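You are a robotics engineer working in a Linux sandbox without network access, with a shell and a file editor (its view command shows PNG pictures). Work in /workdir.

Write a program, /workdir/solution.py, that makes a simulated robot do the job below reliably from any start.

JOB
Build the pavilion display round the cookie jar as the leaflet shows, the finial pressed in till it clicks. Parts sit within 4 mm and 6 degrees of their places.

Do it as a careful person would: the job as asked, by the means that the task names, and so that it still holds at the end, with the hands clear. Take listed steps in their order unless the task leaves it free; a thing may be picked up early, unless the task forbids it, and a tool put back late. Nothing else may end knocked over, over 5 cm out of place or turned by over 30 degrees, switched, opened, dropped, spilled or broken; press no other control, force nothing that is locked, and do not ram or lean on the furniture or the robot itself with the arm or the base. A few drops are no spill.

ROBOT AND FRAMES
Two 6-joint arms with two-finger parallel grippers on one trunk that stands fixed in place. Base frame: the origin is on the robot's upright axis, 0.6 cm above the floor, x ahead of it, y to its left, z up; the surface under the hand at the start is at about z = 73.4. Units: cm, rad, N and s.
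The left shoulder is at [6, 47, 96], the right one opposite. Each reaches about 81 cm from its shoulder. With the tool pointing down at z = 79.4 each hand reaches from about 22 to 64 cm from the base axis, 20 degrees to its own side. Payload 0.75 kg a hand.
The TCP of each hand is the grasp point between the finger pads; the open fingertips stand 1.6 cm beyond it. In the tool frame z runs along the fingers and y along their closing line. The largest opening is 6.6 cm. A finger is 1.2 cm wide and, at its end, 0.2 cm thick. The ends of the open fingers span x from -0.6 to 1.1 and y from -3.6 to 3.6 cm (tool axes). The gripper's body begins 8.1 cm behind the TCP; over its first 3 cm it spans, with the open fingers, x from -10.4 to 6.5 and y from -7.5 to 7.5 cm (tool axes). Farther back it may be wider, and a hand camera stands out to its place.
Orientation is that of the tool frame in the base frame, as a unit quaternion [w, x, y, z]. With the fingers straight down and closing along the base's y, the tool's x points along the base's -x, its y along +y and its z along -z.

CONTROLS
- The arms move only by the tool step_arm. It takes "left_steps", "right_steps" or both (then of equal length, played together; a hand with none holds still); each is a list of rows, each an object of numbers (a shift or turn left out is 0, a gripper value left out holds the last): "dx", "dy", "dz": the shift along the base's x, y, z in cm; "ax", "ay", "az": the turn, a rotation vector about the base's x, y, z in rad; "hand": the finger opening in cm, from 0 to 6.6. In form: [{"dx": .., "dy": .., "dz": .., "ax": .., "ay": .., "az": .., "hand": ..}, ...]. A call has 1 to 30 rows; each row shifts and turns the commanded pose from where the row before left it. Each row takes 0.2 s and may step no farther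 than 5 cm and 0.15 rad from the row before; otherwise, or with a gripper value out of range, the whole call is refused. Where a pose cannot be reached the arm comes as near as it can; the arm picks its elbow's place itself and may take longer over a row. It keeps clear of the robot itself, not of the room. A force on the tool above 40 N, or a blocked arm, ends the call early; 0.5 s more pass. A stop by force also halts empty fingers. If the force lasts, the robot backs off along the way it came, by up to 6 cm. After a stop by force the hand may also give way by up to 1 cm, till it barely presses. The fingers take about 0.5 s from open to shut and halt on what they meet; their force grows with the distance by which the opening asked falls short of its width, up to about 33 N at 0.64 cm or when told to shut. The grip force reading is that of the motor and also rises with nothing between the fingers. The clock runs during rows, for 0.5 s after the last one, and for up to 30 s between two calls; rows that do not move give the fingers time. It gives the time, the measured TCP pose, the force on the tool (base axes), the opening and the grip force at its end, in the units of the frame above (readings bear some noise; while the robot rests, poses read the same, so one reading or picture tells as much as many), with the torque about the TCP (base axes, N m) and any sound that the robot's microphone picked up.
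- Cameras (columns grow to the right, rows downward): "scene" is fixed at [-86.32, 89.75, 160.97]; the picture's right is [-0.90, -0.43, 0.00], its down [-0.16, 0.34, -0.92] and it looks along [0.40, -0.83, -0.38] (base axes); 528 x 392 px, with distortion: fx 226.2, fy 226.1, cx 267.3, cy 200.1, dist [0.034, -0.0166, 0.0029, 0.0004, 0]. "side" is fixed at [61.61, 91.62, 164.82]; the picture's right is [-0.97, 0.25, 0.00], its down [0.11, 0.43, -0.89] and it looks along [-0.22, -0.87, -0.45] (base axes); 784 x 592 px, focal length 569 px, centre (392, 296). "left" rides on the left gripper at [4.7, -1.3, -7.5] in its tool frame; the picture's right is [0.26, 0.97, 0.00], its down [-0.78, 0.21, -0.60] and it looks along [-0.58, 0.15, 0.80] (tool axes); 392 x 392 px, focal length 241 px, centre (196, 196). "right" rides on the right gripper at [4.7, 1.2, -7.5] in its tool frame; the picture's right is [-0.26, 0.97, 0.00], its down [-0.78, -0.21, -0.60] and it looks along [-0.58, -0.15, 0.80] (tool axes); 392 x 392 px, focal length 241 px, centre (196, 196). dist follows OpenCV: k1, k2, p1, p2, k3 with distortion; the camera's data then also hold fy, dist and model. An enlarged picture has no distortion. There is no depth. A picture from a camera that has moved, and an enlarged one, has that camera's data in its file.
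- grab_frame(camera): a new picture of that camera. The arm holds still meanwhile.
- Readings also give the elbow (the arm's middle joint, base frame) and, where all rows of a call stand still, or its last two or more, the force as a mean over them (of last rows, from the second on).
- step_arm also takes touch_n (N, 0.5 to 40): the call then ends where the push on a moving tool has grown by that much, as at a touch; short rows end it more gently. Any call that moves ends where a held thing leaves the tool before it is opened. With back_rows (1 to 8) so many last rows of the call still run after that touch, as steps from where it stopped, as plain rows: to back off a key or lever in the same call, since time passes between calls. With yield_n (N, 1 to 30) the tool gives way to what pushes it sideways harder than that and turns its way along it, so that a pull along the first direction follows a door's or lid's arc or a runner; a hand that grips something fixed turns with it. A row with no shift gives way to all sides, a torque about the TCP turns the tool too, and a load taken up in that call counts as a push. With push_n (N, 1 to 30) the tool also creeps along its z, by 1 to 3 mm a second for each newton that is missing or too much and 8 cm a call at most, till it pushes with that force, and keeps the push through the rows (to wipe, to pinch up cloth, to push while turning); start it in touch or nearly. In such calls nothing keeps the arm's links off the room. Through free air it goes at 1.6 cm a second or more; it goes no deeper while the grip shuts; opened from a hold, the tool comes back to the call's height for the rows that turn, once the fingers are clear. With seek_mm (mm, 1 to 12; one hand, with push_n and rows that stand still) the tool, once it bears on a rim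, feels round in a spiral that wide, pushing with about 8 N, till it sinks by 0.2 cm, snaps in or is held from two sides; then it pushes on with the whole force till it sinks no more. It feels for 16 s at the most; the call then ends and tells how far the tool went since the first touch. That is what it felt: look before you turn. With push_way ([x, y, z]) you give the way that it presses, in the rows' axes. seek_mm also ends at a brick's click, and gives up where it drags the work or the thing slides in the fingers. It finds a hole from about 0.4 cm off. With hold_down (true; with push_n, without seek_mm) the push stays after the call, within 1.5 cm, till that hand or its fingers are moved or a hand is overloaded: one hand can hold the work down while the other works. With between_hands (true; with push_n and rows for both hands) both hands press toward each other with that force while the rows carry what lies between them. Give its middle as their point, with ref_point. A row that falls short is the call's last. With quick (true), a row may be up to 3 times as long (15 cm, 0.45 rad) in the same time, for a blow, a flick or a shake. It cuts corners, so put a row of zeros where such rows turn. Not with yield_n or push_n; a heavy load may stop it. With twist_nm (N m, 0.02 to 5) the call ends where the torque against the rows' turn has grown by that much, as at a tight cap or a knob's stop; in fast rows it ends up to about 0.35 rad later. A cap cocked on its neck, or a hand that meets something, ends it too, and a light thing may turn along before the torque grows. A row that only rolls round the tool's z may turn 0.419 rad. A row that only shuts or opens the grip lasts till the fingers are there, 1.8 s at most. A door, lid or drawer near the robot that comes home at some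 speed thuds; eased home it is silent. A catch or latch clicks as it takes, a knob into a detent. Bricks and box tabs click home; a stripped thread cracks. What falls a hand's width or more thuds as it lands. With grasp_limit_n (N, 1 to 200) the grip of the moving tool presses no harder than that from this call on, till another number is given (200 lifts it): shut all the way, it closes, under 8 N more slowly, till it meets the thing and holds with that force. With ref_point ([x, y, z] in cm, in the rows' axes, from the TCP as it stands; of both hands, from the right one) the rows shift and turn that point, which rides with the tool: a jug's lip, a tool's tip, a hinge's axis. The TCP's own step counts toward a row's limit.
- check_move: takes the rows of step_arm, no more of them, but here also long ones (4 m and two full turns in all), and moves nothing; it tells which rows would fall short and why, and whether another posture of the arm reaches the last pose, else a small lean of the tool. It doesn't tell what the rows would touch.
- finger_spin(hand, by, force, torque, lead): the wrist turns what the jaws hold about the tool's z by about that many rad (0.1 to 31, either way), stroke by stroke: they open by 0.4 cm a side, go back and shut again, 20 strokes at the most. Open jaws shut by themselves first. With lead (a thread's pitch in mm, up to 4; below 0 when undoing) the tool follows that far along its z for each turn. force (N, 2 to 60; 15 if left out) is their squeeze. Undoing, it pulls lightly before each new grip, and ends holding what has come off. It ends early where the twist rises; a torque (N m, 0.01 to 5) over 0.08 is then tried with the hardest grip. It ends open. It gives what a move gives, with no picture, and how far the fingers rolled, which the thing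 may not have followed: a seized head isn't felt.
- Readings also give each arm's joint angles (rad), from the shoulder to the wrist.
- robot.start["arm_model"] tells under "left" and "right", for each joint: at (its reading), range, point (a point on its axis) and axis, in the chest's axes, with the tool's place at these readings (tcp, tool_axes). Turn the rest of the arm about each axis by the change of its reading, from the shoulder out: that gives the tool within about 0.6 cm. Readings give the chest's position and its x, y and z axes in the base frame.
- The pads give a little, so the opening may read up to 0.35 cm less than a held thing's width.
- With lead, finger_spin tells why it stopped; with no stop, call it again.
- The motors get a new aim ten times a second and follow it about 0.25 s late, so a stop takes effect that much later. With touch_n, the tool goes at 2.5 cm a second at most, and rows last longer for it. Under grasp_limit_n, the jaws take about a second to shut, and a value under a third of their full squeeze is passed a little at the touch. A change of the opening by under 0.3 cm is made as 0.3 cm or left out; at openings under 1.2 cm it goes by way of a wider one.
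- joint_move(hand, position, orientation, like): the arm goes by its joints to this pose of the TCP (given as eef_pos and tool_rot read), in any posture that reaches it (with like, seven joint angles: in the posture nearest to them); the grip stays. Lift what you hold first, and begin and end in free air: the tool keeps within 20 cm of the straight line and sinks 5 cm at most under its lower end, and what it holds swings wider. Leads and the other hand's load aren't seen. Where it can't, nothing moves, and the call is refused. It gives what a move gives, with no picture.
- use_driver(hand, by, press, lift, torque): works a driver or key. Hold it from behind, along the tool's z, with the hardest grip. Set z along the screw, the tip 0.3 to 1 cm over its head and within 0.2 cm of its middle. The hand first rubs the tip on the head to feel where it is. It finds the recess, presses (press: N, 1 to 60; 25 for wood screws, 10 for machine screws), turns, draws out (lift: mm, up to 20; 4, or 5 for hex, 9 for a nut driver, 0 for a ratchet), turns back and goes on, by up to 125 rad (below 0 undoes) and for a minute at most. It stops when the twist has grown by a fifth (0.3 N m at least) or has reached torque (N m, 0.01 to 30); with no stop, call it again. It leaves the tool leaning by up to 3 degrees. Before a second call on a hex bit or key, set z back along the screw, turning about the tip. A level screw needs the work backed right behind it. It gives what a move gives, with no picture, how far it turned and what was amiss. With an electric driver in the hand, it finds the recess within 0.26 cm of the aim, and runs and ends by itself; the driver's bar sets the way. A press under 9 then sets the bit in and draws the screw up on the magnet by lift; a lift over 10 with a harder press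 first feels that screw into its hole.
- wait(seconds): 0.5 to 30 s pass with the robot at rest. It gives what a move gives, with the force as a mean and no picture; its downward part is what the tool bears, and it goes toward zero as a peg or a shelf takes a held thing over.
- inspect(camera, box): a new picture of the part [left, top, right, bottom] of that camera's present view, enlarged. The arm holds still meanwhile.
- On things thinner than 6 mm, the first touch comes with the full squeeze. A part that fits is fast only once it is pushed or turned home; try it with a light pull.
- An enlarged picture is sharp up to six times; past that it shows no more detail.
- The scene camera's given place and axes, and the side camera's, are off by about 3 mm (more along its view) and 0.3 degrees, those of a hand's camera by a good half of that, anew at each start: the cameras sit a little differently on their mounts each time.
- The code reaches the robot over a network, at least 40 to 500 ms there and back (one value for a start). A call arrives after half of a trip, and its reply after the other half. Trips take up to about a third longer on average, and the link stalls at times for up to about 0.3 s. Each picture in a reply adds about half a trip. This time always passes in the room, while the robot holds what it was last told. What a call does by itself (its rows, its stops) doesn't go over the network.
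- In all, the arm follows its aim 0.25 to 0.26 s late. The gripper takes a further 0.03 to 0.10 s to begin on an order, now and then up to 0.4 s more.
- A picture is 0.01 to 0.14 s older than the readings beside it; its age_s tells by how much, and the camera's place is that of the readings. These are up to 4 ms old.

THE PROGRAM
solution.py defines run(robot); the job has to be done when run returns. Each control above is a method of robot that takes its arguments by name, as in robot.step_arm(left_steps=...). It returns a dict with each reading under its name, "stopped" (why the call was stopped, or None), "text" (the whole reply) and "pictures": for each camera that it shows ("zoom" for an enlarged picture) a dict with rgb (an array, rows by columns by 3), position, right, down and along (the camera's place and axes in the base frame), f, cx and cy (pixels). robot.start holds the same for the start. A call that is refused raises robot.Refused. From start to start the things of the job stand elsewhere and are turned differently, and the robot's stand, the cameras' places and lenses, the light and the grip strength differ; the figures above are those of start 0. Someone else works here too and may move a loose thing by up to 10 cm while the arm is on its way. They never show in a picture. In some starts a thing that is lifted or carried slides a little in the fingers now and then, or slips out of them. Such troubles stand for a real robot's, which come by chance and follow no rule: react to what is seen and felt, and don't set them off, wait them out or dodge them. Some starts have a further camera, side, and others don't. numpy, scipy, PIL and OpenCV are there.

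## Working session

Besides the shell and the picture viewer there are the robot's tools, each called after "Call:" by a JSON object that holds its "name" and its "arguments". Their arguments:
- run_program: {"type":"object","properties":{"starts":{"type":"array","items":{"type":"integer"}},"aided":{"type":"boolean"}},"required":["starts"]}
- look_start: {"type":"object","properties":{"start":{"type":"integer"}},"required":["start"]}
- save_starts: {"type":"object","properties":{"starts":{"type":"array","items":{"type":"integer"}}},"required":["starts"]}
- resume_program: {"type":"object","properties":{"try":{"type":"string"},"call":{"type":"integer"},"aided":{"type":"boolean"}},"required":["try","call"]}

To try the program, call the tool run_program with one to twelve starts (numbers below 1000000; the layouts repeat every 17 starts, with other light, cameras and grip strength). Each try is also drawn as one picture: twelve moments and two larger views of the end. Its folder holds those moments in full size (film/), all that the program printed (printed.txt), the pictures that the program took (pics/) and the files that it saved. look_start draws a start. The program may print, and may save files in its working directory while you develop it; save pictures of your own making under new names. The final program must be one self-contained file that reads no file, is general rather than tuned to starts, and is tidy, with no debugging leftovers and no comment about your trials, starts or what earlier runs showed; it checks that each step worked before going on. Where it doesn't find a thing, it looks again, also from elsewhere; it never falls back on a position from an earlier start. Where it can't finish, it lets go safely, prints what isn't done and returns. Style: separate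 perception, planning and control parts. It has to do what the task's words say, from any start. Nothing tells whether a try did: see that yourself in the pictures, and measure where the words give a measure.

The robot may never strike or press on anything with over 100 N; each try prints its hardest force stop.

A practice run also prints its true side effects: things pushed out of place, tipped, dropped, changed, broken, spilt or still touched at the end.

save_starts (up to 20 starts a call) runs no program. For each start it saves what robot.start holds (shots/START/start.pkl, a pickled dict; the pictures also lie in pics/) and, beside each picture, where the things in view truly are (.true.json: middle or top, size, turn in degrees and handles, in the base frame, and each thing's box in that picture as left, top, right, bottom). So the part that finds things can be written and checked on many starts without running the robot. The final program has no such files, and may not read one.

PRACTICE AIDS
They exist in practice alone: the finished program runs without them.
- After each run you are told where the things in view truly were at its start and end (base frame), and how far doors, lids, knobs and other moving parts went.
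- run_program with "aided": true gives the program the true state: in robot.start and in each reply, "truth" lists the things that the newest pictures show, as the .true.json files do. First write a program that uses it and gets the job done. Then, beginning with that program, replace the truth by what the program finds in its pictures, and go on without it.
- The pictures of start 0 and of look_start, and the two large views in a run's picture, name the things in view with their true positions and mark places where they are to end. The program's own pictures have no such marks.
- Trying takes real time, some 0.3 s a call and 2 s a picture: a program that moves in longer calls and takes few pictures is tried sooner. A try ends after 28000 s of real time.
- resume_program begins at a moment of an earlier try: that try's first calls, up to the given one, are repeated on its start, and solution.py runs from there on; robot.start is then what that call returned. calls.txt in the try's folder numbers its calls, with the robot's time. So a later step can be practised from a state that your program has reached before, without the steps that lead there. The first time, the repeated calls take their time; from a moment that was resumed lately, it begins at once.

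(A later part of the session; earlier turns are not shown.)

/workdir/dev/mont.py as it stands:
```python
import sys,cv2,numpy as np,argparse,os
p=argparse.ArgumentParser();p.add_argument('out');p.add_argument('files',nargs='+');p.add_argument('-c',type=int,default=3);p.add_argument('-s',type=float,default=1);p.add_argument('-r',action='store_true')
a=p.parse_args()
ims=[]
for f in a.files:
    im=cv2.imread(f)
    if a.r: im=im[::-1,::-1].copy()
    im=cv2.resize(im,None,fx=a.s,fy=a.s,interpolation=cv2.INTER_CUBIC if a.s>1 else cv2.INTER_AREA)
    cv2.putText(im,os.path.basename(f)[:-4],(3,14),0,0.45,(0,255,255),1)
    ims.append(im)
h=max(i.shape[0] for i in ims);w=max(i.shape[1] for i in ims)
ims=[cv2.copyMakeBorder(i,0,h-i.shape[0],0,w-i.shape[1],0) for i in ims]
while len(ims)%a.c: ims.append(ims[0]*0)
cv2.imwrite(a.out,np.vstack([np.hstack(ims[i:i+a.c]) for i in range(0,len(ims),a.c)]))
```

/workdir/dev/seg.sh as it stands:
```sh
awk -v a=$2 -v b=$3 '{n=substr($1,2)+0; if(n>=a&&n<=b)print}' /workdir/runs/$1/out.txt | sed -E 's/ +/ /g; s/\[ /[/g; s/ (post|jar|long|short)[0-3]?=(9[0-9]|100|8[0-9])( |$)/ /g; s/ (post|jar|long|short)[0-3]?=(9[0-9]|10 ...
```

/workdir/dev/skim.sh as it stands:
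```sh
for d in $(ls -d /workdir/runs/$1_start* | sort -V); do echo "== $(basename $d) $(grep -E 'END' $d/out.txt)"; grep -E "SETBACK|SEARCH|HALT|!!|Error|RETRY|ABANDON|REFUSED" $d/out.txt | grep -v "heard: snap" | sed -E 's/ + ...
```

Call:
{"name": "run_program", "arguments": {"starts": [620214,564233,84136,694454,3988,801562,157212,428074,794646,811655,537386,553580]}}

```text
start 620214: the program ran to its end; ended at 1091 s after 862 calls; force stops 0; side effects: none; picture: runs/026_start620214/film.png
truly, at the start (base frame, cm): pavilion plinth middle [50.3, -6.2, 75.0], turned -91.0 degrees; post middle [39.0, 28.4, 82.1], turned -95.0 degrees; post middle [38.7, 24.0, 82.1], turned -95.0 degrees; post middle [38.3, 19.5, 82.1], turned -95.0 degrees; post middle [37.9, 15.0, 82.1], turned -95.0 degrees; cookie jar middle [50.5, -24.2, 76.4], turned 38.0 degrees; long beam middle [36.4, -8.9, 74.4], turned 83.0 degrees; long beam middle [60.3, 11.8, 74.4], turned -29.0 degrees; short beam middle [67.9, -11.4, 74.4], turned -65.0 degrees; short beam middle [59.4, 26.5, 74.4], turned -108.0 degrees; wide roof middle [55.8, -50.2, 76.3], turned -47.0 degrees; steep roof middle [35.0, -39.2, 78.1], turned -115.0 degrees; finial middle [31.4, -11.5, 74.4], turned -71.0 degrees; post holder middle [38.3, 19.5, 74.8], turned -95.0 degrees
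truly, at the end (base frame, cm): pavilion plinth middle [50.2, -6.2, 75.0], turned -92.0 degrees; post middle [46.2, -13.1, 82.5], turned 28.0 degrees; post middle [56.7, 0.6, 82.5], turned -44.0 degrees; post middle [46.7, 0.9, 82.5], turned -80.0 degrees; post middle [56.3, -13.4, 82.5], turned -93.0 degrees; cookie jar middle [51.5, -6.2, 78.4], turned 91.0 degrees; long beam middle [56.5, -6.3, 87.2], turned 88.0 degrees; long beam middle [46.5, -6.1, 87.2], turned -92.0 degrees; short beam middle [51.3, -13.2, 88.8], turned 178.0 degrees; short beam middle [51.7, 0.7, 88.8], turned -2.0 degrees; wide roof middle [51.4, -6.2, 92.3], turned 88.0 degrees; steep roof middle [51.4, -6.3, 97.7], turned 88.0 degrees; finial middle [51.4, -6.3, 103.5], turned -92.0 degrees
The pavilion is built, and the finial has clicked in.

start 564233: the program ran to its end; ended at 988 s after 740 calls; force stops 0; side effects: none; picture: runs/026_start564233/film.png
truly, at the start (base frame, cm): pavilion plinth middle [45.2, -11.1, 76.4], turned -91.0 degrees; post middle [33.9, 23.6, 83.5], turned -95.0 degrees; post middle [33.5, 19.1, 83.5], turned -95.0 degrees; post middle [33.1, 14.6, 83.5], turned -95.0 degrees; post middle [32.8, 10.2, 83.5], turned -95.0 degrees; cookie jar middle [45.3, -29.0, 77.8], turned 38.0 degrees; long beam middle [31.2, -13.7, 75.8], turned 83.0 degrees; long beam middle [55.1, 7.0, 75.8], turned -29.0 degrees; short beam middle [62.8, -16.2, 75.8], turned -65.0 degrees; short beam middle [54.2, 21.7, 75.8], turned -108.0 degrees; wide roof middle [50.6, -55.0, 77.7], turned -47.0 degrees; steep roof middle [29.8, -44.0, 79.5], turned -115.0 degrees; finial middle [26.2, -16.4, 75.8], turned -71.0 degrees; post holder middle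 [33.1, 14.6, 76.2], turned -95.0 degrees
truly, at the end (base frame, cm): pavilion plinth middle [45.2, -11.1, 76.4], turned -91.0 degrees; post middle [41.6, -4.0, 83.9], turned -61.0 degrees; post middle [41.2, -18.0, 83.9], turned 164.0 degrees; post middle [51.2, -18.2, 83.9], turned -92.0 degrees; post middle [51.6, -4.2, 83.9], turned -123.0 degrees; wide roof middle [46.4, -11.1, 93.6], turned 89.0 degrees; steep roof middle [46.5, -11.1, 99.1], turned 89.0 degrees; finial middle [46.5, -11.1, 104.8], turned -85.0 degrees
The pavilion is built, and the finial has clicked in.

start 84136: the program ran to its end; ended at 1726 s after 1062 calls; force stops 0; side effects: none; picture: runs/026_start84136/film.png
truly, at the start (base frame, cm): pavilion plinth middle [50.3, -6.2, 74.5], turned -91.0 degrees; post middle [39.0, 28.4, 81.7], turned -95.0 degrees; post middle [38.7, 24.0, 81.7], turned -95.0 degrees; post middle [38.3, 19.5, 81.7], turned -95.0 degrees; post middle [37.9, 15.0, 81.7], turned -95.0 degrees; cookie jar middle [50.5, -24.2, 76.0], turned 38.0 degrees; long beam middle [36.4, -8.9, 73.9], turned 83.0 degrees; long beam middle [60.3, 11.8, 73.9], turned -29.0 degrees; short beam middle [67.9, -11.4, 73.9], turned -65.0 degrees; short beam middle [59.4, 26.5, 73.9], turned -108.0 degrees; wide roof middle [55.8, -50.2, 75.8], turned -47.0 degrees; steep roof middle [35.0, -39.2, 77.7], turned -115.0 degrees; finial middle [31.4, -11.5, 73.9], turned -71.0 degrees; post holder middle [38.3, 19.5, 74.3], turned -95.0 degrees
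truly, at the end (base frame, cm): pavilion plinth middle [50.3, -6.2, 74.5], turned -92.0 degrees; post middle [46.3, -13.1, 82.1], turned 28.0 degrees; post middle [56.7, 0.6, 82.1], turned -47.0 degrees; post middle [46.7, 0.9, 82.1], turned -77.0 degrees; post middle [56.3, -13.4, 82.1], turned -61.0 degrees; cookie jar middle [51.5, -6.2, 78.0], turned 24.0 degrees; long beam middle [56.5, -6.4, 86.7], turned 88.0 degrees; long beam middle [46.5, -6.1, 86.7], turned -92.0 degrees; short beam middle [51.3, -13.3, 88.3], turned 179.0 degrees; short beam middle [51.7, 0.7, 88.3], turned -2.0 degrees; wide roof middle [51.4, -6.3, 91.8], turned 89.0 degrees; steep roof middle [51.4, -6.3, 97.3], turned 89.0 degrees; finial middle [51.4, -6.3, 103.0], turned -91.0 degrees
The pavilion is built, and the finial has clicked in.

start 694454: the program ran to its end; ended at 1243 s after 763 calls; force stops 0; side effects: none; picture: runs/026_start694454/film.png
truly, at the start (base frame, cm): pavilion plinth middle [55.0, -40.0, 76.0], turned -6.0 degrees; post middle [38.4, 12.0, 83.1], turned -105.0 degrees; post middle [37.2, 7.7, 83.1], turned -105.0 degrees; post middle [36.0, 3.3, 83.1], turned -105.0 degrees; post middle [34.9, -1.0, 83.1], turned -105.0 degrees; cookie jar middle [44.3, -23.4, 77.4], turned -134.0 degrees; long beam middle [57.8, 8.4, 75.4], turned -29.0 degrees; long beam middle [68.7, -17.1, 75.4], turned 106.0 degrees; short beam middle [55.4, -15.3, 75.4], turned 87.0 degrees; short beam middle [44.5, 11.8, 75.4], turned -94.0 degrees; wide roof middle [44.0, -68.3, 77.3], turned 86.0 degrees; steep roof middle [33.7, -46.4, 79.1], turned -83.0 degrees; post holder middle [36.0, 3.3, 75.8], turned -105.0 degrees
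truly, at the end (base frame, cm): pavilion plinth middle [55.0, -40.0, 76.0], turned -6.0 degrees; post middle [47.6, -42.9, 83.5], turned -113.0 degrees; post middle [48.8, -33.0, 83.5], turned 173.0 degrees; post middle [61.6, -44.5, 83.5], turned -160.0 degrees; post middle [62.7, -34.6, 83.5], turned -158.0 degrees; cookie jar middle [55.2, -38.7, 79.4], turned -161.0 degrees; long beam middle [55.7, -33.8, 88.2], turned 174.0 degrees; long beam middle [54.6, -43.7, 88.2], turned -7.0 degrees; short beam middle [62.1, -39.5, 89.8], turned 84.0 degrees; short beam middle [48.2, -38.0, 89.8], turned -97.0 degrees; wide roof middle [55.2, -38.7, 93.3], turned 174.0 degrees; steep roof middle [55.1, -38.7, 98.7], turned -6.0 degrees; finial middle [55.1, -38.7, 104.5], turned 154.0 degrees
The pavilion is built, and the finial has clicked in.

start 3988: the program ran to its end; ended at 1317 s after 756 calls; force stops 0; side effects: none; picture: runs/026_start3988/film.png
truly, at the start (base frame, cm): pavilion plinth middle [39.1, -27.3, 74.8], turned -164.0 degrees; post middle [32.2, 13.7, 81.9], turned -80.0 degrees; post middle [32.9, 9.2, 81.9], turned -80.0 degrees; post middle [33.6, 4.8, 81.9], turned -80.0 degrees; post middle [34.4, 0.4, 81.9], turned -80.0 degrees; cookie jar middle [61.5, -29.3, 76.2], turned -35.0 degrees; long beam middle [36.5, -11.5, 74.2], turned -10.0 degrees; long beam middle [51.0, 5.8, 74.2], turned -106.0 degrees; short beam middle [58.5, 3.2, 74.2], turned 93.0 degrees; short beam middle [63.4, -13.2, 74.2], turned 110.0 degrees; wide roof middle [50.0, -56.8, 76.1], turned 71.0 degrees; steep roof middle [30.4, -51.7, 77.9], turned 24.0 degrees; finial middle [43.4, 14.9, 74.2], turned 165.0 degrees; post holder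 middle [33.6, 4.8, 74.6], turned -80.0 degrees
truly, at the end (base frame, cm): pavilion plinth middle [39.1, -27.3, 74.8], turned -164.0 degrees; post middle [34.1, -35.1, 82.3], turned -58.0 degrees; post middle [31.4, -25.5, 82.3], turned -162.0 degrees; post middle [47.6, -31.4, 82.3], turned -89.0 degrees; post middle [44.9, -21.7, 82.3], turned -118.0 degrees; cookie jar middle [39.5, -28.4, 78.2], turned 2.0 degrees; long beam middle [38.2, -23.6, 87.0], turned 16.0 degrees; wide roof middle [39.5, -28.4, 92.1], turned 16.0 degrees; steep roof middle [39.5, -28.4, 97.5], turned 16.0 degrees; finial middle [39.5, -28.4, 103.3], turned -170.0 degrees
The pavilion is built, and the finial has clicked in.

start 801562: the program ran to its end; ended at 974 s after 754 calls; force stops 0; side effects: none; picture: runs/026_start801562/film.png
truly, at the start (base frame, cm): pavilion plinth middle [39.4, -12.2, 75.2], turned 2.0 degrees; post middle [39.2, 22.6, 82.3], turned -94.0 degrees; post middle [38.9, 18.1, 82.3], turned -94.0 degrees; post middle [38.6, 13.6, 82.3], turned -94.0 degrees; post middle [38.3, 9.1, 82.3], turned -94.0 degrees; cookie jar middle [36.9, -29.3, 76.6], turned -33.0 degrees; long beam middle [55.6, 11.7, 74.6], turned 67.0 degrees; long beam middle [55.1, 27.7, 74.6], turned -159.0 degrees; short beam middle [70.7, 16.4, 74.6], turned 148.0 degrees; short beam middle [58.7, -7.3, 74.6], turned 137.0 degrees; wide roof middle [53.8, -39.0, 76.5], turned 85.0 degrees; steep roof middle [35.9, -49.4, 78.3], turned 18.0 degrees; finial middle [59.4, -16.8, 74.6], turned 110.0 degrees; post holder middle [38.6, 13.6, 75.0], turned -94.0 degrees
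truly, at the end (base frame, cm): pavilion plinth middle [39.3, -12.2, 75.2], turned 2.0 degrees; post middle [46.2, -5.8, 82.7], turned -55.0 degrees; post middle [32.2, -6.2, 82.7], turned -91.0 degrees; post middle [32.4, -16.2, 82.7], turned 2.0 degrees; post middle [46.4, -15.8, 82.7], turned -90.0 degrees; cookie jar middle [39.4, -10.9, 78.6], turned -17.0 degrees; long beam middle [39.5, -16.0, 87.4], turned 2.0 degrees; short beam middle [32.3, -11.1, 88.9], turned 92.0 degrees; short beam middle [46.4, -10.8, 88.9], turned 92.0 degrees; wide roof middle [39.2, -11.0, 92.4], turned 2.0 degrees; steep roof middle [39.2, -10.9, 97.9], turned 2.0 degrees; finial middle [39.2, -10.9, 103.7], turned 168.0 degrees
The pavilion is built, and the finial has clicked in.

start 157212: the program ran to its end; ended at 907 s after 676 calls; force stops 0; side effects: none; picture: runs/026_start157212/film.png
truly, at the start (base frame, cm): pavilion plinth middle [35.4, -21.1, 74.8], turned 83.0 degrees; post middle [33.9, 13.9, 81.9], turned -77.0 degrees; post middle [34.9, 9.5, 81.9], turned -77.0 degrees; post middle [36.0, 5.2, 81.9], turned -77.0 degrees; post middle [37.0, 0.8, 81.9], turned -77.0 degrees; cookie jar middle [52.3, -35.4, 76.2], turned -141.0 degrees; long beam middle [49.6, -20.8, 74.2], turned -83.0 degrees; long beam middle [61.2, -3.6, 74.2], turned -103.0 degrees; short beam middle [45.8, 21.8, 74.2], turned -27.0 degrees; short beam middle [51.4, 5.7, 74.2], turned -95.0 degrees; wide roof middle [44.4, -56.3, 76.1], turned -99.0 degrees; steep roof middle [26.5, -59.1, 77.9], turned 162.0 degrees; finial middle [60.3, -21.8, 74.2], turned -24.0 degrees; post holder middle [36.0, 5.2, 74.6], turned -77.0 degrees; pavilion leaflet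 middle [70.5, -49.4, 86.7], turned -91.0 degrees
truly, at the end (base frame, cm): pavilion plinth middle [35.4, -21.1, 74.8], turned 83.0 degrees; post middle [28.5, -27.4, 82.3], turned -156.0 degrees; post middle [38.4, -28.5, 82.3], turned -156.0 degrees; post middle [30.1, -13.4, 82.3], turned -101.0 degrees; post middle [40.0, -14.6, 82.3], turned -110.0 degrees; cookie jar middle [34.3, -21.0, 78.2], turned -115.0 degrees; long beam middle [39.3, -21.6, 87.0], turned -96.0 degrees; long beam middle [29.3, -20.4, 87.0], turned 83.0 degrees; short beam middle [35.1, -14.0, 88.6], turned 173.0 degrees; short beam middle [33.5, -27.9, 88.6], turned 174.0 degrees; wide roof middle [34.3, -21.0, 92.1], turned 84.0 degrees; steep roof middle [34.2, -21.1, 97.5], turned -96.0 degrees; finial middle [34.2, -21.1, 103.3], turned -96.0 degrees
The pavilion is built, and the finial has clicked in.

start 428074: the program ran to its end; ended at 1301 s after 854 calls; force stops 0; side effects: none; picture: runs/026_start428074/film.png
truly, at the start (base frame, cm): pavilion plinth middle [54.1, -0.3, 75.1], turned -102.0 degrees; post middle [28.6, 29.5, 82.3], turned -76.0 degrees; post middle [29.7, 25.1, 82.3], turned -76.0 degrees; post middle [30.8, 20.7, 82.3], turned -76.0 degrees; post middle [31.9, 16.4, 82.3], turned -76.0 degrees; cookie jar middle [55.9, -19.1, 76.6], turned 123.0 degrees; long beam middle [37.0, -0.5, 74.5], turned 103.0 degrees; long beam middle [47.8, 33.4, 74.5], turned 114.0 degrees; short beam middle [46.0, 20.6, 74.5], turned 102.0 degrees; short beam middle [71.3, 21.7, 74.5], turned -120.0 degrees; wide roof middle [67.4, -33.5, 76.4], turned -78.0 degrees; steep roof middle [45.1, -32.4, 78.3], turned -19.0 degrees; finial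 middle [35.1, -15.9, 74.5], turned -26.0 degrees; post holder middle [30.8, 20.7, 74.9], turned -76.0 degrees
truly, at the end (base frame, cm): pavilion plinth middle [45.4, -1.8, 75.1], turned -101.0 degrees; post middle [52.9, 3.9, 82.7], turned -9.0 degrees; post middle [40.3, -7.9, 82.7], turned -146.0 degrees; post middle [43.0, 5.8, 82.7], turned -42.0 degrees; post middle [50.1, -9.9, 82.7], turned -145.0 degrees; cookie jar middle [46.5, -1.9, 78.6], turned 136.0 degrees; long beam middle [41.7, -1.0, 87.3], turned 79.0 degrees; long beam middle [51.5, -3.0, 87.3], turned 79.0 degrees; short beam middle [48.0, 4.9, 88.9], turned 169.0 degrees; short beam middle [45.2, -8.8, 88.9], turned -11.0 degrees; wide roof middle [46.6, -2.0, 92.4], turned -102.0 degrees; steep roof middle [46.6, -2.1, 97.8], turned -102.0 degrees; finial middle [46.6, -2.1, 103.6], turned -101.0 degrees; post holder middle [30.8, 20.8, 74.9], turned -76.0 degrees
The pavilion is built, and the finial has clicked in.

start 794646: the program ran to its end; ended at 1181 s after 901 calls; force stops 0; side effects: none; picture: runs/026_start794646/film.png
truly, at the start (base frame, cm): pavilion plinth middle [41.3, -31.9, 75.6], turned 174.0 degrees; post middle [34.2, 10.9, 82.8], turned -102.0 degrees; post middle [33.2, 6.5, 82.8], turned -102.0 degrees; post middle [32.3, 2.1, 82.8], turned -102.0 degrees; post middle [31.3, -2.3, 82.8], turned -102.0 degrees; cookie jar middle [60.4, -34.9, 77.1], turned -120.0 degrees; long beam middle [50.8, 21.5, 75.0], turned -2.0 degrees; long beam middle [47.3, 8.6, 75.0], turned -38.0 degrees; short beam middle [32.0, 27.2, 75.0], turned -127.0 degrees; short beam middle [69.6, -21.5, 75.0], turned 161.0 degrees; wide roof middle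 [54.2, -57.8, 76.9], turned -86.0 degrees; steep roof middle [36.8, -50.4, 78.8], turned -169.0 degrees; finial middle [33.3, -12.5, 75.0], turned -178.0 degrees; post holder middle [32.3, 2.1, 75.4], turned -102.0 degrees; pavilion leaflet middle [83.2, -50.4, 87.5], turned -95.0 degrees
truly, at the end (base frame, cm): pavilion plinth middle [41.3, -31.9, 75.6], turned 174.0 degrees; post middle [33.7, -37.3, 83.2], turned 158.0 degrees; post middle [34.7, -27.4, 83.2], turned -174.0 degrees; post middle [47.6, -38.7, 83.2], turned -158.0 degrees; post middle [48.6, -28.8, 83.2], turned -143.0 degrees; cookie jar middle [41.1, -33.1, 79.1], turned -143.0 degrees; long beam middle [40.7, -38.0, 87.8], turned 174.0 degrees; long beam middle [41.7, -28.1, 87.8], turned 174.0 degrees; short beam middle [48.1, -33.7, 89.4], turned 84.0 degrees; short beam middle [34.2, -32.3, 89.4], turned -96.0 degrees; wide roof middle [41.0, -33.1, 92.9], turned -6.0 degrees; steep roof middle [41.0, -33.1, 98.4], turned 174.0 degrees; finial middle [41.0, -33.1, 104.1], turned 180.0 degrees
The pavilion is built, and the finial has clicked in.

start 811655: the program ran to its end; ended at 1157 s after 847 calls; force stops 0; side effects: none; picture: runs/026_start811655/film.png
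truly, at the start (base frame, cm): pavilion plinth middle [47.1, -12.7, 74.9], turned -178.0 degrees; post middle [28.3, 19.2, 82.1], turned -68.0 degrees; post middle [30.0, 15.0, 82.1], turned -68.0 degrees; post middle [31.6, 10.9, 82.1], turned -68.0 degrees; post middle [33.3, 6.7, 82.1], turned -68.0 degrees; cookie jar middle [38.9, -55.5, 76.4], turned 88.0 degrees; long beam middle [39.9, 16.2, 74.3], turned 93.0 degrees; long beam middle [46.6, 12.6, 74.3], turned -81.0 degrees; short beam middle [63.7, -0.1, 74.3], turned 65.0 degrees; short beam middle [66.1, 15.9, 74.3], turned 38.0 degrees; wide roof middle [56.0, -56.9, 76.2], turned 105.0 degrees; steep roof middle [45.3, -36.1, 78.1], turned 162.0 degrees; finial middle [42.4, 22.9, 74.3], turned -55.0 degrees; post holder middle [31.6, 10.9, 74.7], turned -68.0 degrees
truly, at the end (base frame, cm): pavilion plinth middle [47.1, -12.7, 74.9], turned -178.0 degrees; post middle [39.9, -9.2, 82.4], turned -12.0 degrees; post middle [40.3, -19.2, 82.5], turned -147.0 degrees; post middle [54.3, -18.6, 82.4], turned -87.0 degrees; post middle [53.9, -8.6, 82.4], turned -100.0 degrees; cookie jar middle [47.1, -14.0, 78.4], turned 150.0 degrees; long beam middle [47.3, -18.9, 87.1], turned 2.0 degrees; long beam middle [47.0, -8.9, 87.1], turned -178.0 degrees; short beam middle [54.2, -13.6, 88.7], turned 92.0 degrees; short beam middle [40.2, -14.2, 88.7], turned -88.0 degrees; wide roof middle [47.0, -13.9, 92.2], turned -178.0 degrees; steep roof middle [47.0, -13.9, 97.6], turned -178.0 degrees; finial middle [47.0, -13.9, 103.4], turned -53.0 degrees
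The pavilion is built, and the finial has clicked in.

start 537386: the program ran to its end; ended at 1237 s after 834 calls; force stops 0; side effects: none; picture: runs/026_start537386/film.png
truly, at the start (base frame, cm): pavilion plinth middle [44.0, -13.3, 76.3], turned 4.0 degrees; post middle [33.2, 25.9, 83.5], turned -82.0 degrees; post middle [33.9, 21.4, 83.5], turned -82.0 degrees; post middle [34.5, 17.0, 83.5], turned -82.0 degrees; post middle [35.2, 12.5, 83.5], turned -82.0 degrees; cookie jar middle [61.6, -14.0, 77.8], turned -99.0 degrees; long beam middle [59.2, 13.1, 75.7], turned 166.0 degrees; long beam middle [44.9, 30.9, 75.7], turned 135.0 degrees; short beam middle [56.2, 29.2, 75.7], turned -57.0 degrees; short beam middle [54.5, 3.9, 75.7], turned 23.0 degrees; wide roof middle [60.1, -40.9, 77.6], turned 108.0 degrees; steep roof middle [40.7, -39.4, 79.5], turned -103.0 degrees; finial middle [38.6, 16.4, 75.7], turned -87.0 degrees; post holder middle [34.5, 17.0, 76.1], turned -82.0 degrees
truly, at the end (base frame, cm): pavilion plinth middle [44.0, -13.3, 76.3], turned 4.0 degrees; post middle [36.6, -7.6, 83.9], turned -43.0 degrees; post middle [37.3, -17.6, 83.9], turned 4.0 degrees; post middle [51.3, -16.7, 83.9], turned -56.0 degrees; wide roof middle [44.0, -12.1, 93.6], turned -176.0 degrees; steep roof middle [43.9, -12.1, 99.1], turned -176.0 degrees; finial middle [43.9, -12.1, 104.8], turned 117.0 degrees
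The pavilion is built, and the finial has clicked in.

start 553580: the program ran to its end; ended at 995 s after 788 calls; force stops 0; side effects: none; picture: runs/026_start553580/film.png
truly, at the start (base frame, cm): pavilion plinth middle [55.8, -15.6, 75.0], turned 85.0 degrees; post middle [30.6, 16.4, 82.1], turned -90.0 degrees; post middle [30.6, 11.9, 82.1], turned -90.0 degrees; post middle [30.6, 7.4, 82.1], turned -90.0 degrees; post middle [30.6, 2.9, 82.1], turned -90.0 degrees; cookie jar middle [39.2, -40.5, 76.4], turned -137.0 degrees; long beam middle [34.3, 31.0, 74.4], turned -1.0 degrees; long beam middle [52.6, 14.2, 74.4], turned 107.0 degrees; short beam middle [44.5, 4.5, 74.4], turned 72.0 degrees; short beam middle [68.9, 15.9, 74.4], turned -71.0 degrees; wide roof middle [55.1, -45.0, 76.3], turned 95.0 degrees; steep roof middle [39.3, -26.3, 78.1], turned -80.0 degrees; finial middle [39.9, 20.1, 74.4], turned -62.0 degrees; post holder middle [30.6, 7.4, 74.8], turned -90.0 degrees
truly, at the end (base frame, cm): pavilion plinth middle [55.8, -15.6, 75.0], turned 85.0 degrees; post middle [49.1, -22.1, 82.5], turned 174.0 degrees; cookie jar middle [54.7, -15.4, 78.4], turned -30.0 degrees; long beam middle [49.7, -15.1, 87.2], turned 85.0 degrees; wide roof middle [54.6, -15.4, 92.3], turned 86.0 degrees; steep roof middle [54.6, -15.4, 97.7], turned -94.0 degrees; finial middle [54.6, -15.4, 103.5], turned -104.0 degrees
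The pavilion is built, and the finial has clicked in.
```

```bash
cd /workdir; sh dev/skim.sh 026; cd dev; python t30.py 23
```

```text
== 026_start3988 [756] END t=1316 real=1645 cpu=70
[104] SEARCH short0 [ 56.07 -15.62 74.2 ];[323] RETRY post0;
== 026_start84136 [1062] END t=1726 real=2776 cpu=89
[115] SEARCH short0 [ 60.4 -15.11 74.05];[410] RETRY long0;[435] RETRY long0;[459] RETRY long0;[485] RETRY long0;[511] RETRY long0;[535] RETRY long0;[549] RETRY long0;[566] RETRY long0;[569] SETBACK the long beam would not go in;[597] RETRY long0;[619] RETRY long0;[643] RETRY long0;[664] RETRY long0;[702] SEARCH holder [37.92 19.1 74.43];[856] SEARCH short0 [ 54.45 -19.04 73.99];
== 026_start157212 [676] END t=907 real=1215 cpu=62

== 026_start428074 [854] END t=1301 real=1923 cpu=79
[71] SETBACK the plinth is not where it was;[71] SEARCH plinth [55.81 0.03 75.23];[131] SEARCH short0 [63.56 23.46 74.58];[188] RETRY post0;[698] !! step_arm stopped in row 6 (right hand): the held thing left the tool; the commanded pose is now the m;[698] SETBACK the right arm stopped short;[700] SEARCH wide [ 63.03 -38.82 91.33];
== 026_start537386 [834] END t=1237 real=1796 cpu=82

== 026_start553580 [788] END t=994 real=1496 cpu=75

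== 026_start564233 [740] END t=988 real=1539 cpu=76
[100] SEARCH short0 [ 57.11 -22.52 75.97];
== 026_start620214 [862] END t=1091 real=1671 cpu=92
[123] SEARCH short0 [ 60.34 -15.11 74.48];[141] SEARCH short0 [ 55.2 -19.26 74.49];[158] SEARCH short0 [ 64.15 -23.54 74.5 ];[449] RETRY long0;[470] RETRY long0;[488] RETRY long0;[507] RETRY long0;
== 026_start694454 [763] END t=1243 real=2222 cpu=75
[99] SEARCH long0 [ 61.16 -19.4 75.35];
== 026_start794646 [901] END t=1181 real=1810 cpu=85
[193] RETRY post2;[271] RETRY post1;[395] SETBACK the long beam is not where it was;[511] RETRY long1;[526] RETRY long1;[543] RETRY long1;[559] RETRY long1;[576] RETRY long1;[592] RETRY long1;
== 026_start801562 [754] END t=974 real=1447 cpu=79
[102] SEARCH short0 [ 56.55 -14.44 74.72];
== 026_start811655 [847] END t=1157 real=1906 cpu=90
[62] SETBACK the cookie jar is not where it was;[62] SEARCH jar [ 32.7 -56.36 76.24];[125] SEARCH short0 [56.48 2.78 74.24];[180] SEARCH short1 [59.27 19.2 74.22];Traceback (most recent call last):
  File "/workdir/dev/t30.py", line 7, in <module>
    L=open(d+'/out.txt').read().split('\n')
      ~~~~^^^^^^^^^^^^^^
FileNotFoundError: [Errno 2] No such file or directory: '../runs/025_start132109/out.txt'
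```

```bash
cd /workdir; sh dev/seg.sh 026_start84136 365 462 230; echo ...; sh dev/seg.sh 026_start84136 665 705 230; cd dev; sed -i "s|    L=open(d+'/out.txt')|    if not os.path.exists(d+'/out.txt'): continue\n    L=open(d+'/out.txt')|" t30.py; python t30.py 23
```

```text
[365] glide 0.02 6 [-0.03 0.05 -0.12] [3.9 -13.1 -5.1]
[367] see #367r plinth=97w jar=100 #366l plinth=91w 
[367] see #367r #366l #367r #366l 
[367] DONE [-0. 0.03 -0. 0. -0. 0. ]
[367] PICK long0 right cost 3.9 lean 0.75>0.75 open 3.8 at [36.02 -9.26 74. ] to plinth [-0. -5. 13.6] t=635 real=573 cpu=45
[372] see #372r plinth=92w holder?47w long0=100w finial=96w
[374] glide 0.08 2 [0.03 -0.09 0.02] [-6.2 -6.3 5. ]
[375] see #375r plinth=91w holder!52w
[375] LOSE holder
[375] see #375r long0=100w finial=100w #375nospot:holder54/46
[379] glide -0.07 4 [0.13 -0.03 -0.11] [-6.1 -5.8 5.2]
[380] held 1.49
[382] glide 0.17 2 [-0.06 -0.02 -0.17] [6.6 4.4 -9.4]
[382] SET long0 right cost 3.9 lean 0.75>0.75 open 3.8 at [36.11 -9.29 75.15] to plinth [-0. -5. 13.6] t=671 real=594 cpu=45
[383] see #383r long0=100w/0.32
[388] see #388l plinth=93w leafle=100w wide=86w steep=94w long0=98w/0.25 short0=71 
[389] glide 0.07 1 [0.11 -0.13 -0.1 ] [-20.2 -8.8 -1.9]
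[391] see #391l plinth=96w long0=100w/0.10 #390r plinth=85w/0.34 post1=75 long0=98w/0.12
[391] misfit [0.03 -0.17 6.92] [0.19 -0.17 6.75] inhand [-0.02 -0.04 -0.06 0.03 -0.01 -0.02]
[393] glide -0.22 2 [-0.07 -0.09 -0.22] [4.1 2.1 3.7]
[395] see #395l plinth=97w long0=95w/0.29 #394r plinth=99w/0.16 long0=95w/0.05
[395] misfit [-0.11 -0.47 4.03] [-0.08 -0.47 3.97] inhand [0.21 -0.04 -0.17 0.04 -0.01 -0.03]
[397] settle True 2 [-0.03 0.06 -0.22]
[408] glide 0.27 11 [0.11 -0.06 0.28] [-6.9 -3.1 0.9]
[410] see #410l plinth=98w long0=98w/0.09 #409r plinth=98w long0=98w/0.03
[410] misfit [0.1 -0. 3.8] [0.04 0. 3.84] inhand [0.26 -0.05 -0.26 0.04 -0.01 -0.03]
[410] RETRY long0
[412] glide -0.11 2 [-0.04 -0.06 0.11] [20.7 9.2 -0.7]
[414] see #414l plinth=99w long0=98w/0.08 #413r plinth=95w long0=99w/0.05
[414] misfit [0.08 -0.12 5.37] [0.09 -0.12 5.36] inhand [0.27 -0.06 -0.28 0.04 -0.01 -0.03]
[415] glide -0.37 1 [-0.06 -0.1 -0.39] [-11.1 -5.3 0.8]
[417] see #417l plinth=97w long0=93w/0.25 #416r plinth=91w long0=96w/0.05
[417] misfit [-0.07 -0.26 3.91] [-0.07 -0.26 3.78] inhand [0.38 -0.06 -0.25 0.04 -0.01 -0.03]
[422] settle True 5 [0.05 0.04 -0.04]
[433] glide 0.09 11 [-0.09 0.01 0.09] [-9.7 -4.3 2.2]
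[435] see #435l plinth=97w long0=99w/0.29 #434r plinth=99w long0=98w/0.05
[435] misfit [0.02 -0.03 3.79] [0.09 -0.04 3.73] inhand [0.27 -0.06 -0.26 0.05 0.01 -0.03]
[435] RETRY long0
[438] glide 0.06 3 [-0.05 0.12 -0.06] [-0.4 0.4 -4.8]
[440] see #440l plinth=99w long0=99w/0.08 #439r plinth=98w long0=96w/0.03
[440] misfit [-0.03 -0.03 5.14] [-0.03 -0.03 5.04] inhand [0.36 -0.05 -0.31 0.05 0.01 -0.03]
[442] glide -0.25 2 [-0.05 -0.09 -0.25] [22.5 11.1 -0.1]
[444] see #444l plinth=98w long0=94w/0.09 #443r plinth=98w long0=97w/0.02
[444] misfit [-0.03 -0.32 4.19] [0.05 -0.32 4.18] inhand [0.37 -0.05 -0.34 0.05 0.01 -0.03]
[449] settle True 5 [-0.07 -0.01 0.09]
[454] glide 0.29 5 [-0.09 0.29 0.28] [8.9 4.1 7.9]
[456] see #456l plinth=98w long0=97w/0.14 #455r plinth=98w long0=98w/0.05
[456] misfit [-0.05 -0.18 3.72] [0.02 -0.18 3.64] inhand [0.49 -0.04 -0.48 0.05 0.04 -0.03]
[459] glide 3.81 3 [0.06 0.04 3.87] [-18.2 -9. 1.9]
[459] RETRY long0
[462] glide -0.10 3 [-0.12 -0.16 0.1 ] [-1.3 -0.6 -6.6]
...
[668] glide -0.03 4 [0.13 -0.13 0.03] [20.7 9.1 -0.9]
[670] see #670l plinth=99w long0=99w/0.10 #669r plinth=86w post1=64 long0=91w/0.06
[670] misfit [0.06 0.07 5.33] [0.02 0.07 5.21] inhand [0.12 -0.18 -0.47 0.03 0.13 -0.03]
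[671] settle True 1 [-0.03 0.04 0.02]
[672] glide -0.07 1 [-0.14 0.06 -0.08] [3.4 2.4 4.6]
[674] see #674l plinth=98w long0=98w/0.06 #673r plinth=93w post1=74 long0=85w/0.04
[674] misfit [-0. -0.25 4.4 ] [-0.05 -0.25 4.44] inhand [0.11 -0.19 -0.42 0.03 0.12 -0.03]
[681] settle True 7 [0.05 -0.03 -0.13]
[683] glide -0.09 2 [-0.02 -0.06 -0.09] [-5.6 -3.6 2.2]
[685] see #685l plinth=97w long0=100w/0.07 #684r plinth=90w post1=77 long0=87w/0.12
[685] misfit [0.18 -0.2 3.3 ] [0.03 -0.2 3.46] inhand [0. -0.19 -0.34 0.02 0.11 -0.03]
[695] glide 0.14 10 [0.1 0.02 0.13] [-9.8 -6.5 6.4]
[695] letgo [0.1 0.02 -0.11] [0.1 0.02 -0.12]
[700] glide 0.08 3 [-0.08 0.13 0.03] [17.3 7.8 -2.7]
[702] see #702l plinth=96w #701r plinth=92w 
[702] see #702l #701r #702l #701r 
[702] DONE [-0.01 0.02 0.03 0. -0. 0. ]
[702] SEARCH holder [37.92 19.1 74.43]
jar: [0] 0 fail1=0 fail3=0 | [0.25] 4 fail1=0 fail3=0 | [0.5] 24 fail1=0 fail3=0 | [0.75] 8 fail1=0 fail3=0 | [0.92] 0 fail1=0 fail3=0 | 
post: [0] 0 fail1=0 fail3=0 | [0.25] 10 fail1=2 fail3=0 | [0.5] 69 fail1=4 fail3=0 | [0.75] 46 fail1=1 fail3=0 | [0.92] 19 fail1=1 fail3=0 | 
long: [0] 2 fail1=1 fail3=1 | [0.25] 9 fail1=5 fail3=3 | [0.5] 2 fail1=0 fail3=0 | [0.75] 7 fail1=0 fail3=0 | [0.92] 53 fail1=2 fail3=1 | 
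short: [0] 8 fail1=0 fail3=0 | [0.25] 22 fail1=0 fail3=0 | [0.5] 5 fail1=1 fail3=0 | [0.75] 8 fail1=0 fail3=0 | [0.92] 29 fail1=0 fail3=0 | 
wide: [0] 0 fail1=0 fail3=0 | [0.25] 0 fail1=0 fail3=0 | [0.5] 15 fail1=0 fail3=0 | [0.75] 11 fail1=0 fail3=0 | [0.92] 10 fail1=0 fail3=0 | 
steep: [0] 0 fail1=0 fail3=0 | [0.25] 2 fail1=0 fail3=0 | [0.5] 11 fail1=0 fail3=0 | [0.75] 5 fail1=0 fail3=0 | [0.92] 18 fail1=0 fail3=0 | 
finial: [0] 0 fail1=0 fail3=0 | [0.25] 0 fail1=0 fail3=0 | [0.5] 23 fail1=0 fail3=0 | [0.75] 8 fail1=1 fail3=0 | [0.92] 5 fail1=0 fail3=0 | 
023_start1025 446 long right 4 True lean 0.45 cos 0.21 d 27 el 0.07
024_start517846 385 long right 2 True lean 0.6 cos 0.32 d 27 el 0.05
024_start649510 779 finial right 2 True lean 1.27 cos 0.77 d 27 el 0.16
024_start692378 490 long right 2 True lean 0.45 cos 0.32 d 26 el 0.06
026_start620214 433 long right 4 True lean 0.75 cos 0.28 d 28 el 0.07
026_start794646 495 long right 6 True lean 0.3 cos 0.93 d 27 el 0.04
026_start84136 391 long right 8 False lean 0.75 cos 0.28 d 28 el 0.07
026_start84136 578 long right 4 True lean 0.75 cos 0.27 d 27 el 0.06
```

```bash
cd /workdir; python dev/mont.py /tmp/m.png runs/026_start84136/f0{375,383,409,410,673,674}.jpg -c 3 -s 0.85 -r; sh dev/seg.sh 026_start794646 476 530 230;  sh dev/seg.sh 026_start794646 530 625 230 | grep -E "misfit|RETRY|letgo"
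```

```text
[476] see #476r holder=97w long1=100w
[477] settle True 1 [-0.15 -0.08 -0.21]
[479] glide -0.00 2 [-0.03 -0.01 -0.01] [-9.9 -13.6 3.1]
[480] see #480r holder=100w long1=100w
[484] glide -0.06 4 [-0.02 0.13 -0.03] [-9.1 -13.3 3.2]
[485] held 1.47
[487] glide 0.03 2 [-0.06 -0.01 -0.03] [4.4 4.8 -7.4]
[487] SET long1 right cost 0.5 lean 0.30>0.30 open 3.8 at [42.12 3.02 76.29] to plinth [0. -5. 13.6] t=654 real=645 cpu=50
[488] see #488r long1=100w/0.29
[492] see #492l plinth=91w/0.21 leafle=100w wide=98w steep=88w post3=98 long1=100w/0.54 short0=97w 
[493] glide 0.25 1 [-0.41 -0.25 0.09] [-9.2 -2.3 -4.1]
[495] see #495l plinth=93w post3=96 long1=93w/0.22 #494r plinth=96w/0.16 jar=100 long1=95w/0.11
[495] misfit [-0.83 -0.01 7.01] [-0.82 0.01 7.07] inhand [1.19 -0.03 -0.39 -0.01 0. 0. ]
[496] settle True 1 [-0.03 0.02 -0.08]
[498] glide 0.08 2 [0.05 -0.17 0.08] [1.3 -0.9 5.7]
[500] see #500l plinth=92w long0=98 long1=98w/0.07 #499r plinth=100w jar=100 long1=100w/0.09
[500] misfit [-0.08 -0.24 4.51] [-0.06 -0.13 4.47] inhand [1.27 -0.01 -0.44 -0.01 -0. 0. ]
[505] settle True 5 [-0.06 -0.03 -0.04]
[509] glide 0.40 4 [0.08 0.01 0.4 ] [-0.2 1.3 3.9]
[511] see #511l plinth=91w long0=96 long1=99w/0.11 #510r plinth=99w jar=100 long1=99w/0.13
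[511] misfit [-0.01 0.02 3.97] [-0.01 0.04 3.92] inhand [1.39 -0.01 -0.52 -0.01 0.01 0. ]
[511] RETRY long1
[514] glide -0.00 3 [-0.12 0.07 0. ] [0.4 -1.7 -7.6]
[516] see #516l plinth=93w post3=96 long1=98w/0.19 #515r plinth=99w jar=100 long1=100w/0.15
[516] misfit [-0.04 0.18 5.24] [-0.05 0.07 5.2 ] inhand [1.35 -0. -0.49 -0.01 0. 0. ]
[518] glide -0.15 2 [-0.11 -0.15 -0.14] [-5.3 -2.4 0.3]
[520] see #520l plinth=94w long0=99 long1=99w/0.04 #519r plinth=100w jar=100 long1=100w/0.03
[520] misfit [-0.13 -0.25 4.27] [-0.11 -0.11 4.39] inhand [1.38 -0. -0.48 -0.01 0.01 0. ]
[521] settle True 1 [-0.06 -0.06 -0.13]
[524] glide 0.45 3 [0.02 -0.05 0.43] [4.2 0.5 4.6]
[526] see #526l plinth=90w long0=97 long1=100w/0.06 #525r plinth=100w jar=100 long1=99w/0.08
[526] misfit [-0.14 -0.01 3.97] [-0.14 -0.01 3.91] inhand [1.44 -0. -0.55 -0.01 0.01 0. ]
[526] RETRY long1
[529] glide 0.00 3 [-0.12 -0.01 -0. ] [0.3 1.5 -7.4]
[531] misfit [0.23 -0.01 5.34] [0.23 -0.1 5.22] inhand [1.08 0. -0.46 -0.01 0. 0. ]
[535] misfit [-0.3 -0.13 4.32] [-0.3 -0.18 4.43] inhand [1.3 -0.01 -0.45 -0.01 0.01 0. ]
[543] misfit [-0.05 -0.07 3.96] [-0.05 -0.09 3.91] inhand [1.39 -0. -0.52 -0.01 0.01 0. ]
[543] RETRY long1
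[548] misfit [-0.02 -0.07 5.18] [-0.02 -0.12 5.15] inhand [1.31 -0.01 -0.5 -0.01 0.01 0. ]
[552] misfit [-0.32 0.19 4.09] [-0.31 0.27 4.32] inhand [1.29 -0.01 -0.47 -0.01 0.02 0. ]
[559] misfit [-0.14 0.07 3.96] [-0.14 0.11 3.92] inhand [1.35 -0. -0.54 -0.01 0.02 0. ]
[559] RETRY long1
[564] misfit [0.62 0.07 5.57] [0.61 -0.03 5.42] inhand [0.68 0.01 -0.41 -0.01 0.01 0. ]
[568] misfit [0.36 -0.67 4.49] [0.37 -0.58 4.6 ] inhand [0.19 0.01 -0.15 -0.01 0.02 0. ]
[576] misfit [-0.06 -0.28 3.96] [-0.03 -0.24 3.03] inhand [0.27 0. -0.15 -0.01 -0.04 0. ]
[576] RETRY long1
[582] misfit [-0.13 -0.09 6.27] [-0.09 -0.09 5.23] inhand [0.3 0.01 -0.18 -0.01 -0.05 0. ]
[587] misfit [-0.36 0.37 4.24] [-0.36 0.34 4.38] inhand [0.28 0.01 -0.19 -0.01 -0.05 -0. ]
[592] misfit [-0.15 0.29 3.36] [-0.14 0.26 3.93] inhand [0.23 0.01 -0.23 -0. -0.01 0. ]
[592] RETRY long1
[598] misfit [-0.15 0.32 5.28] [-0.14 0.28 5.87] inhand [0.24 0.02 -0.22 -0. -0.01 -0. ]
[604] misfit [0.02 -0.09 4.26] [0.02 -0.08 4.36] inhand [0.2 0.02 -0.21 -0. -0.01 0. ]
[613] misfit [-0.01 0.13 3.28] [-0.01 0.08 3.38] inhand [0.21 0.02 -0.21 -0. -0.01 0. ]
[621] letgo [0.03 -0.02 0.1 ] [0.03 0. -0.02]
```

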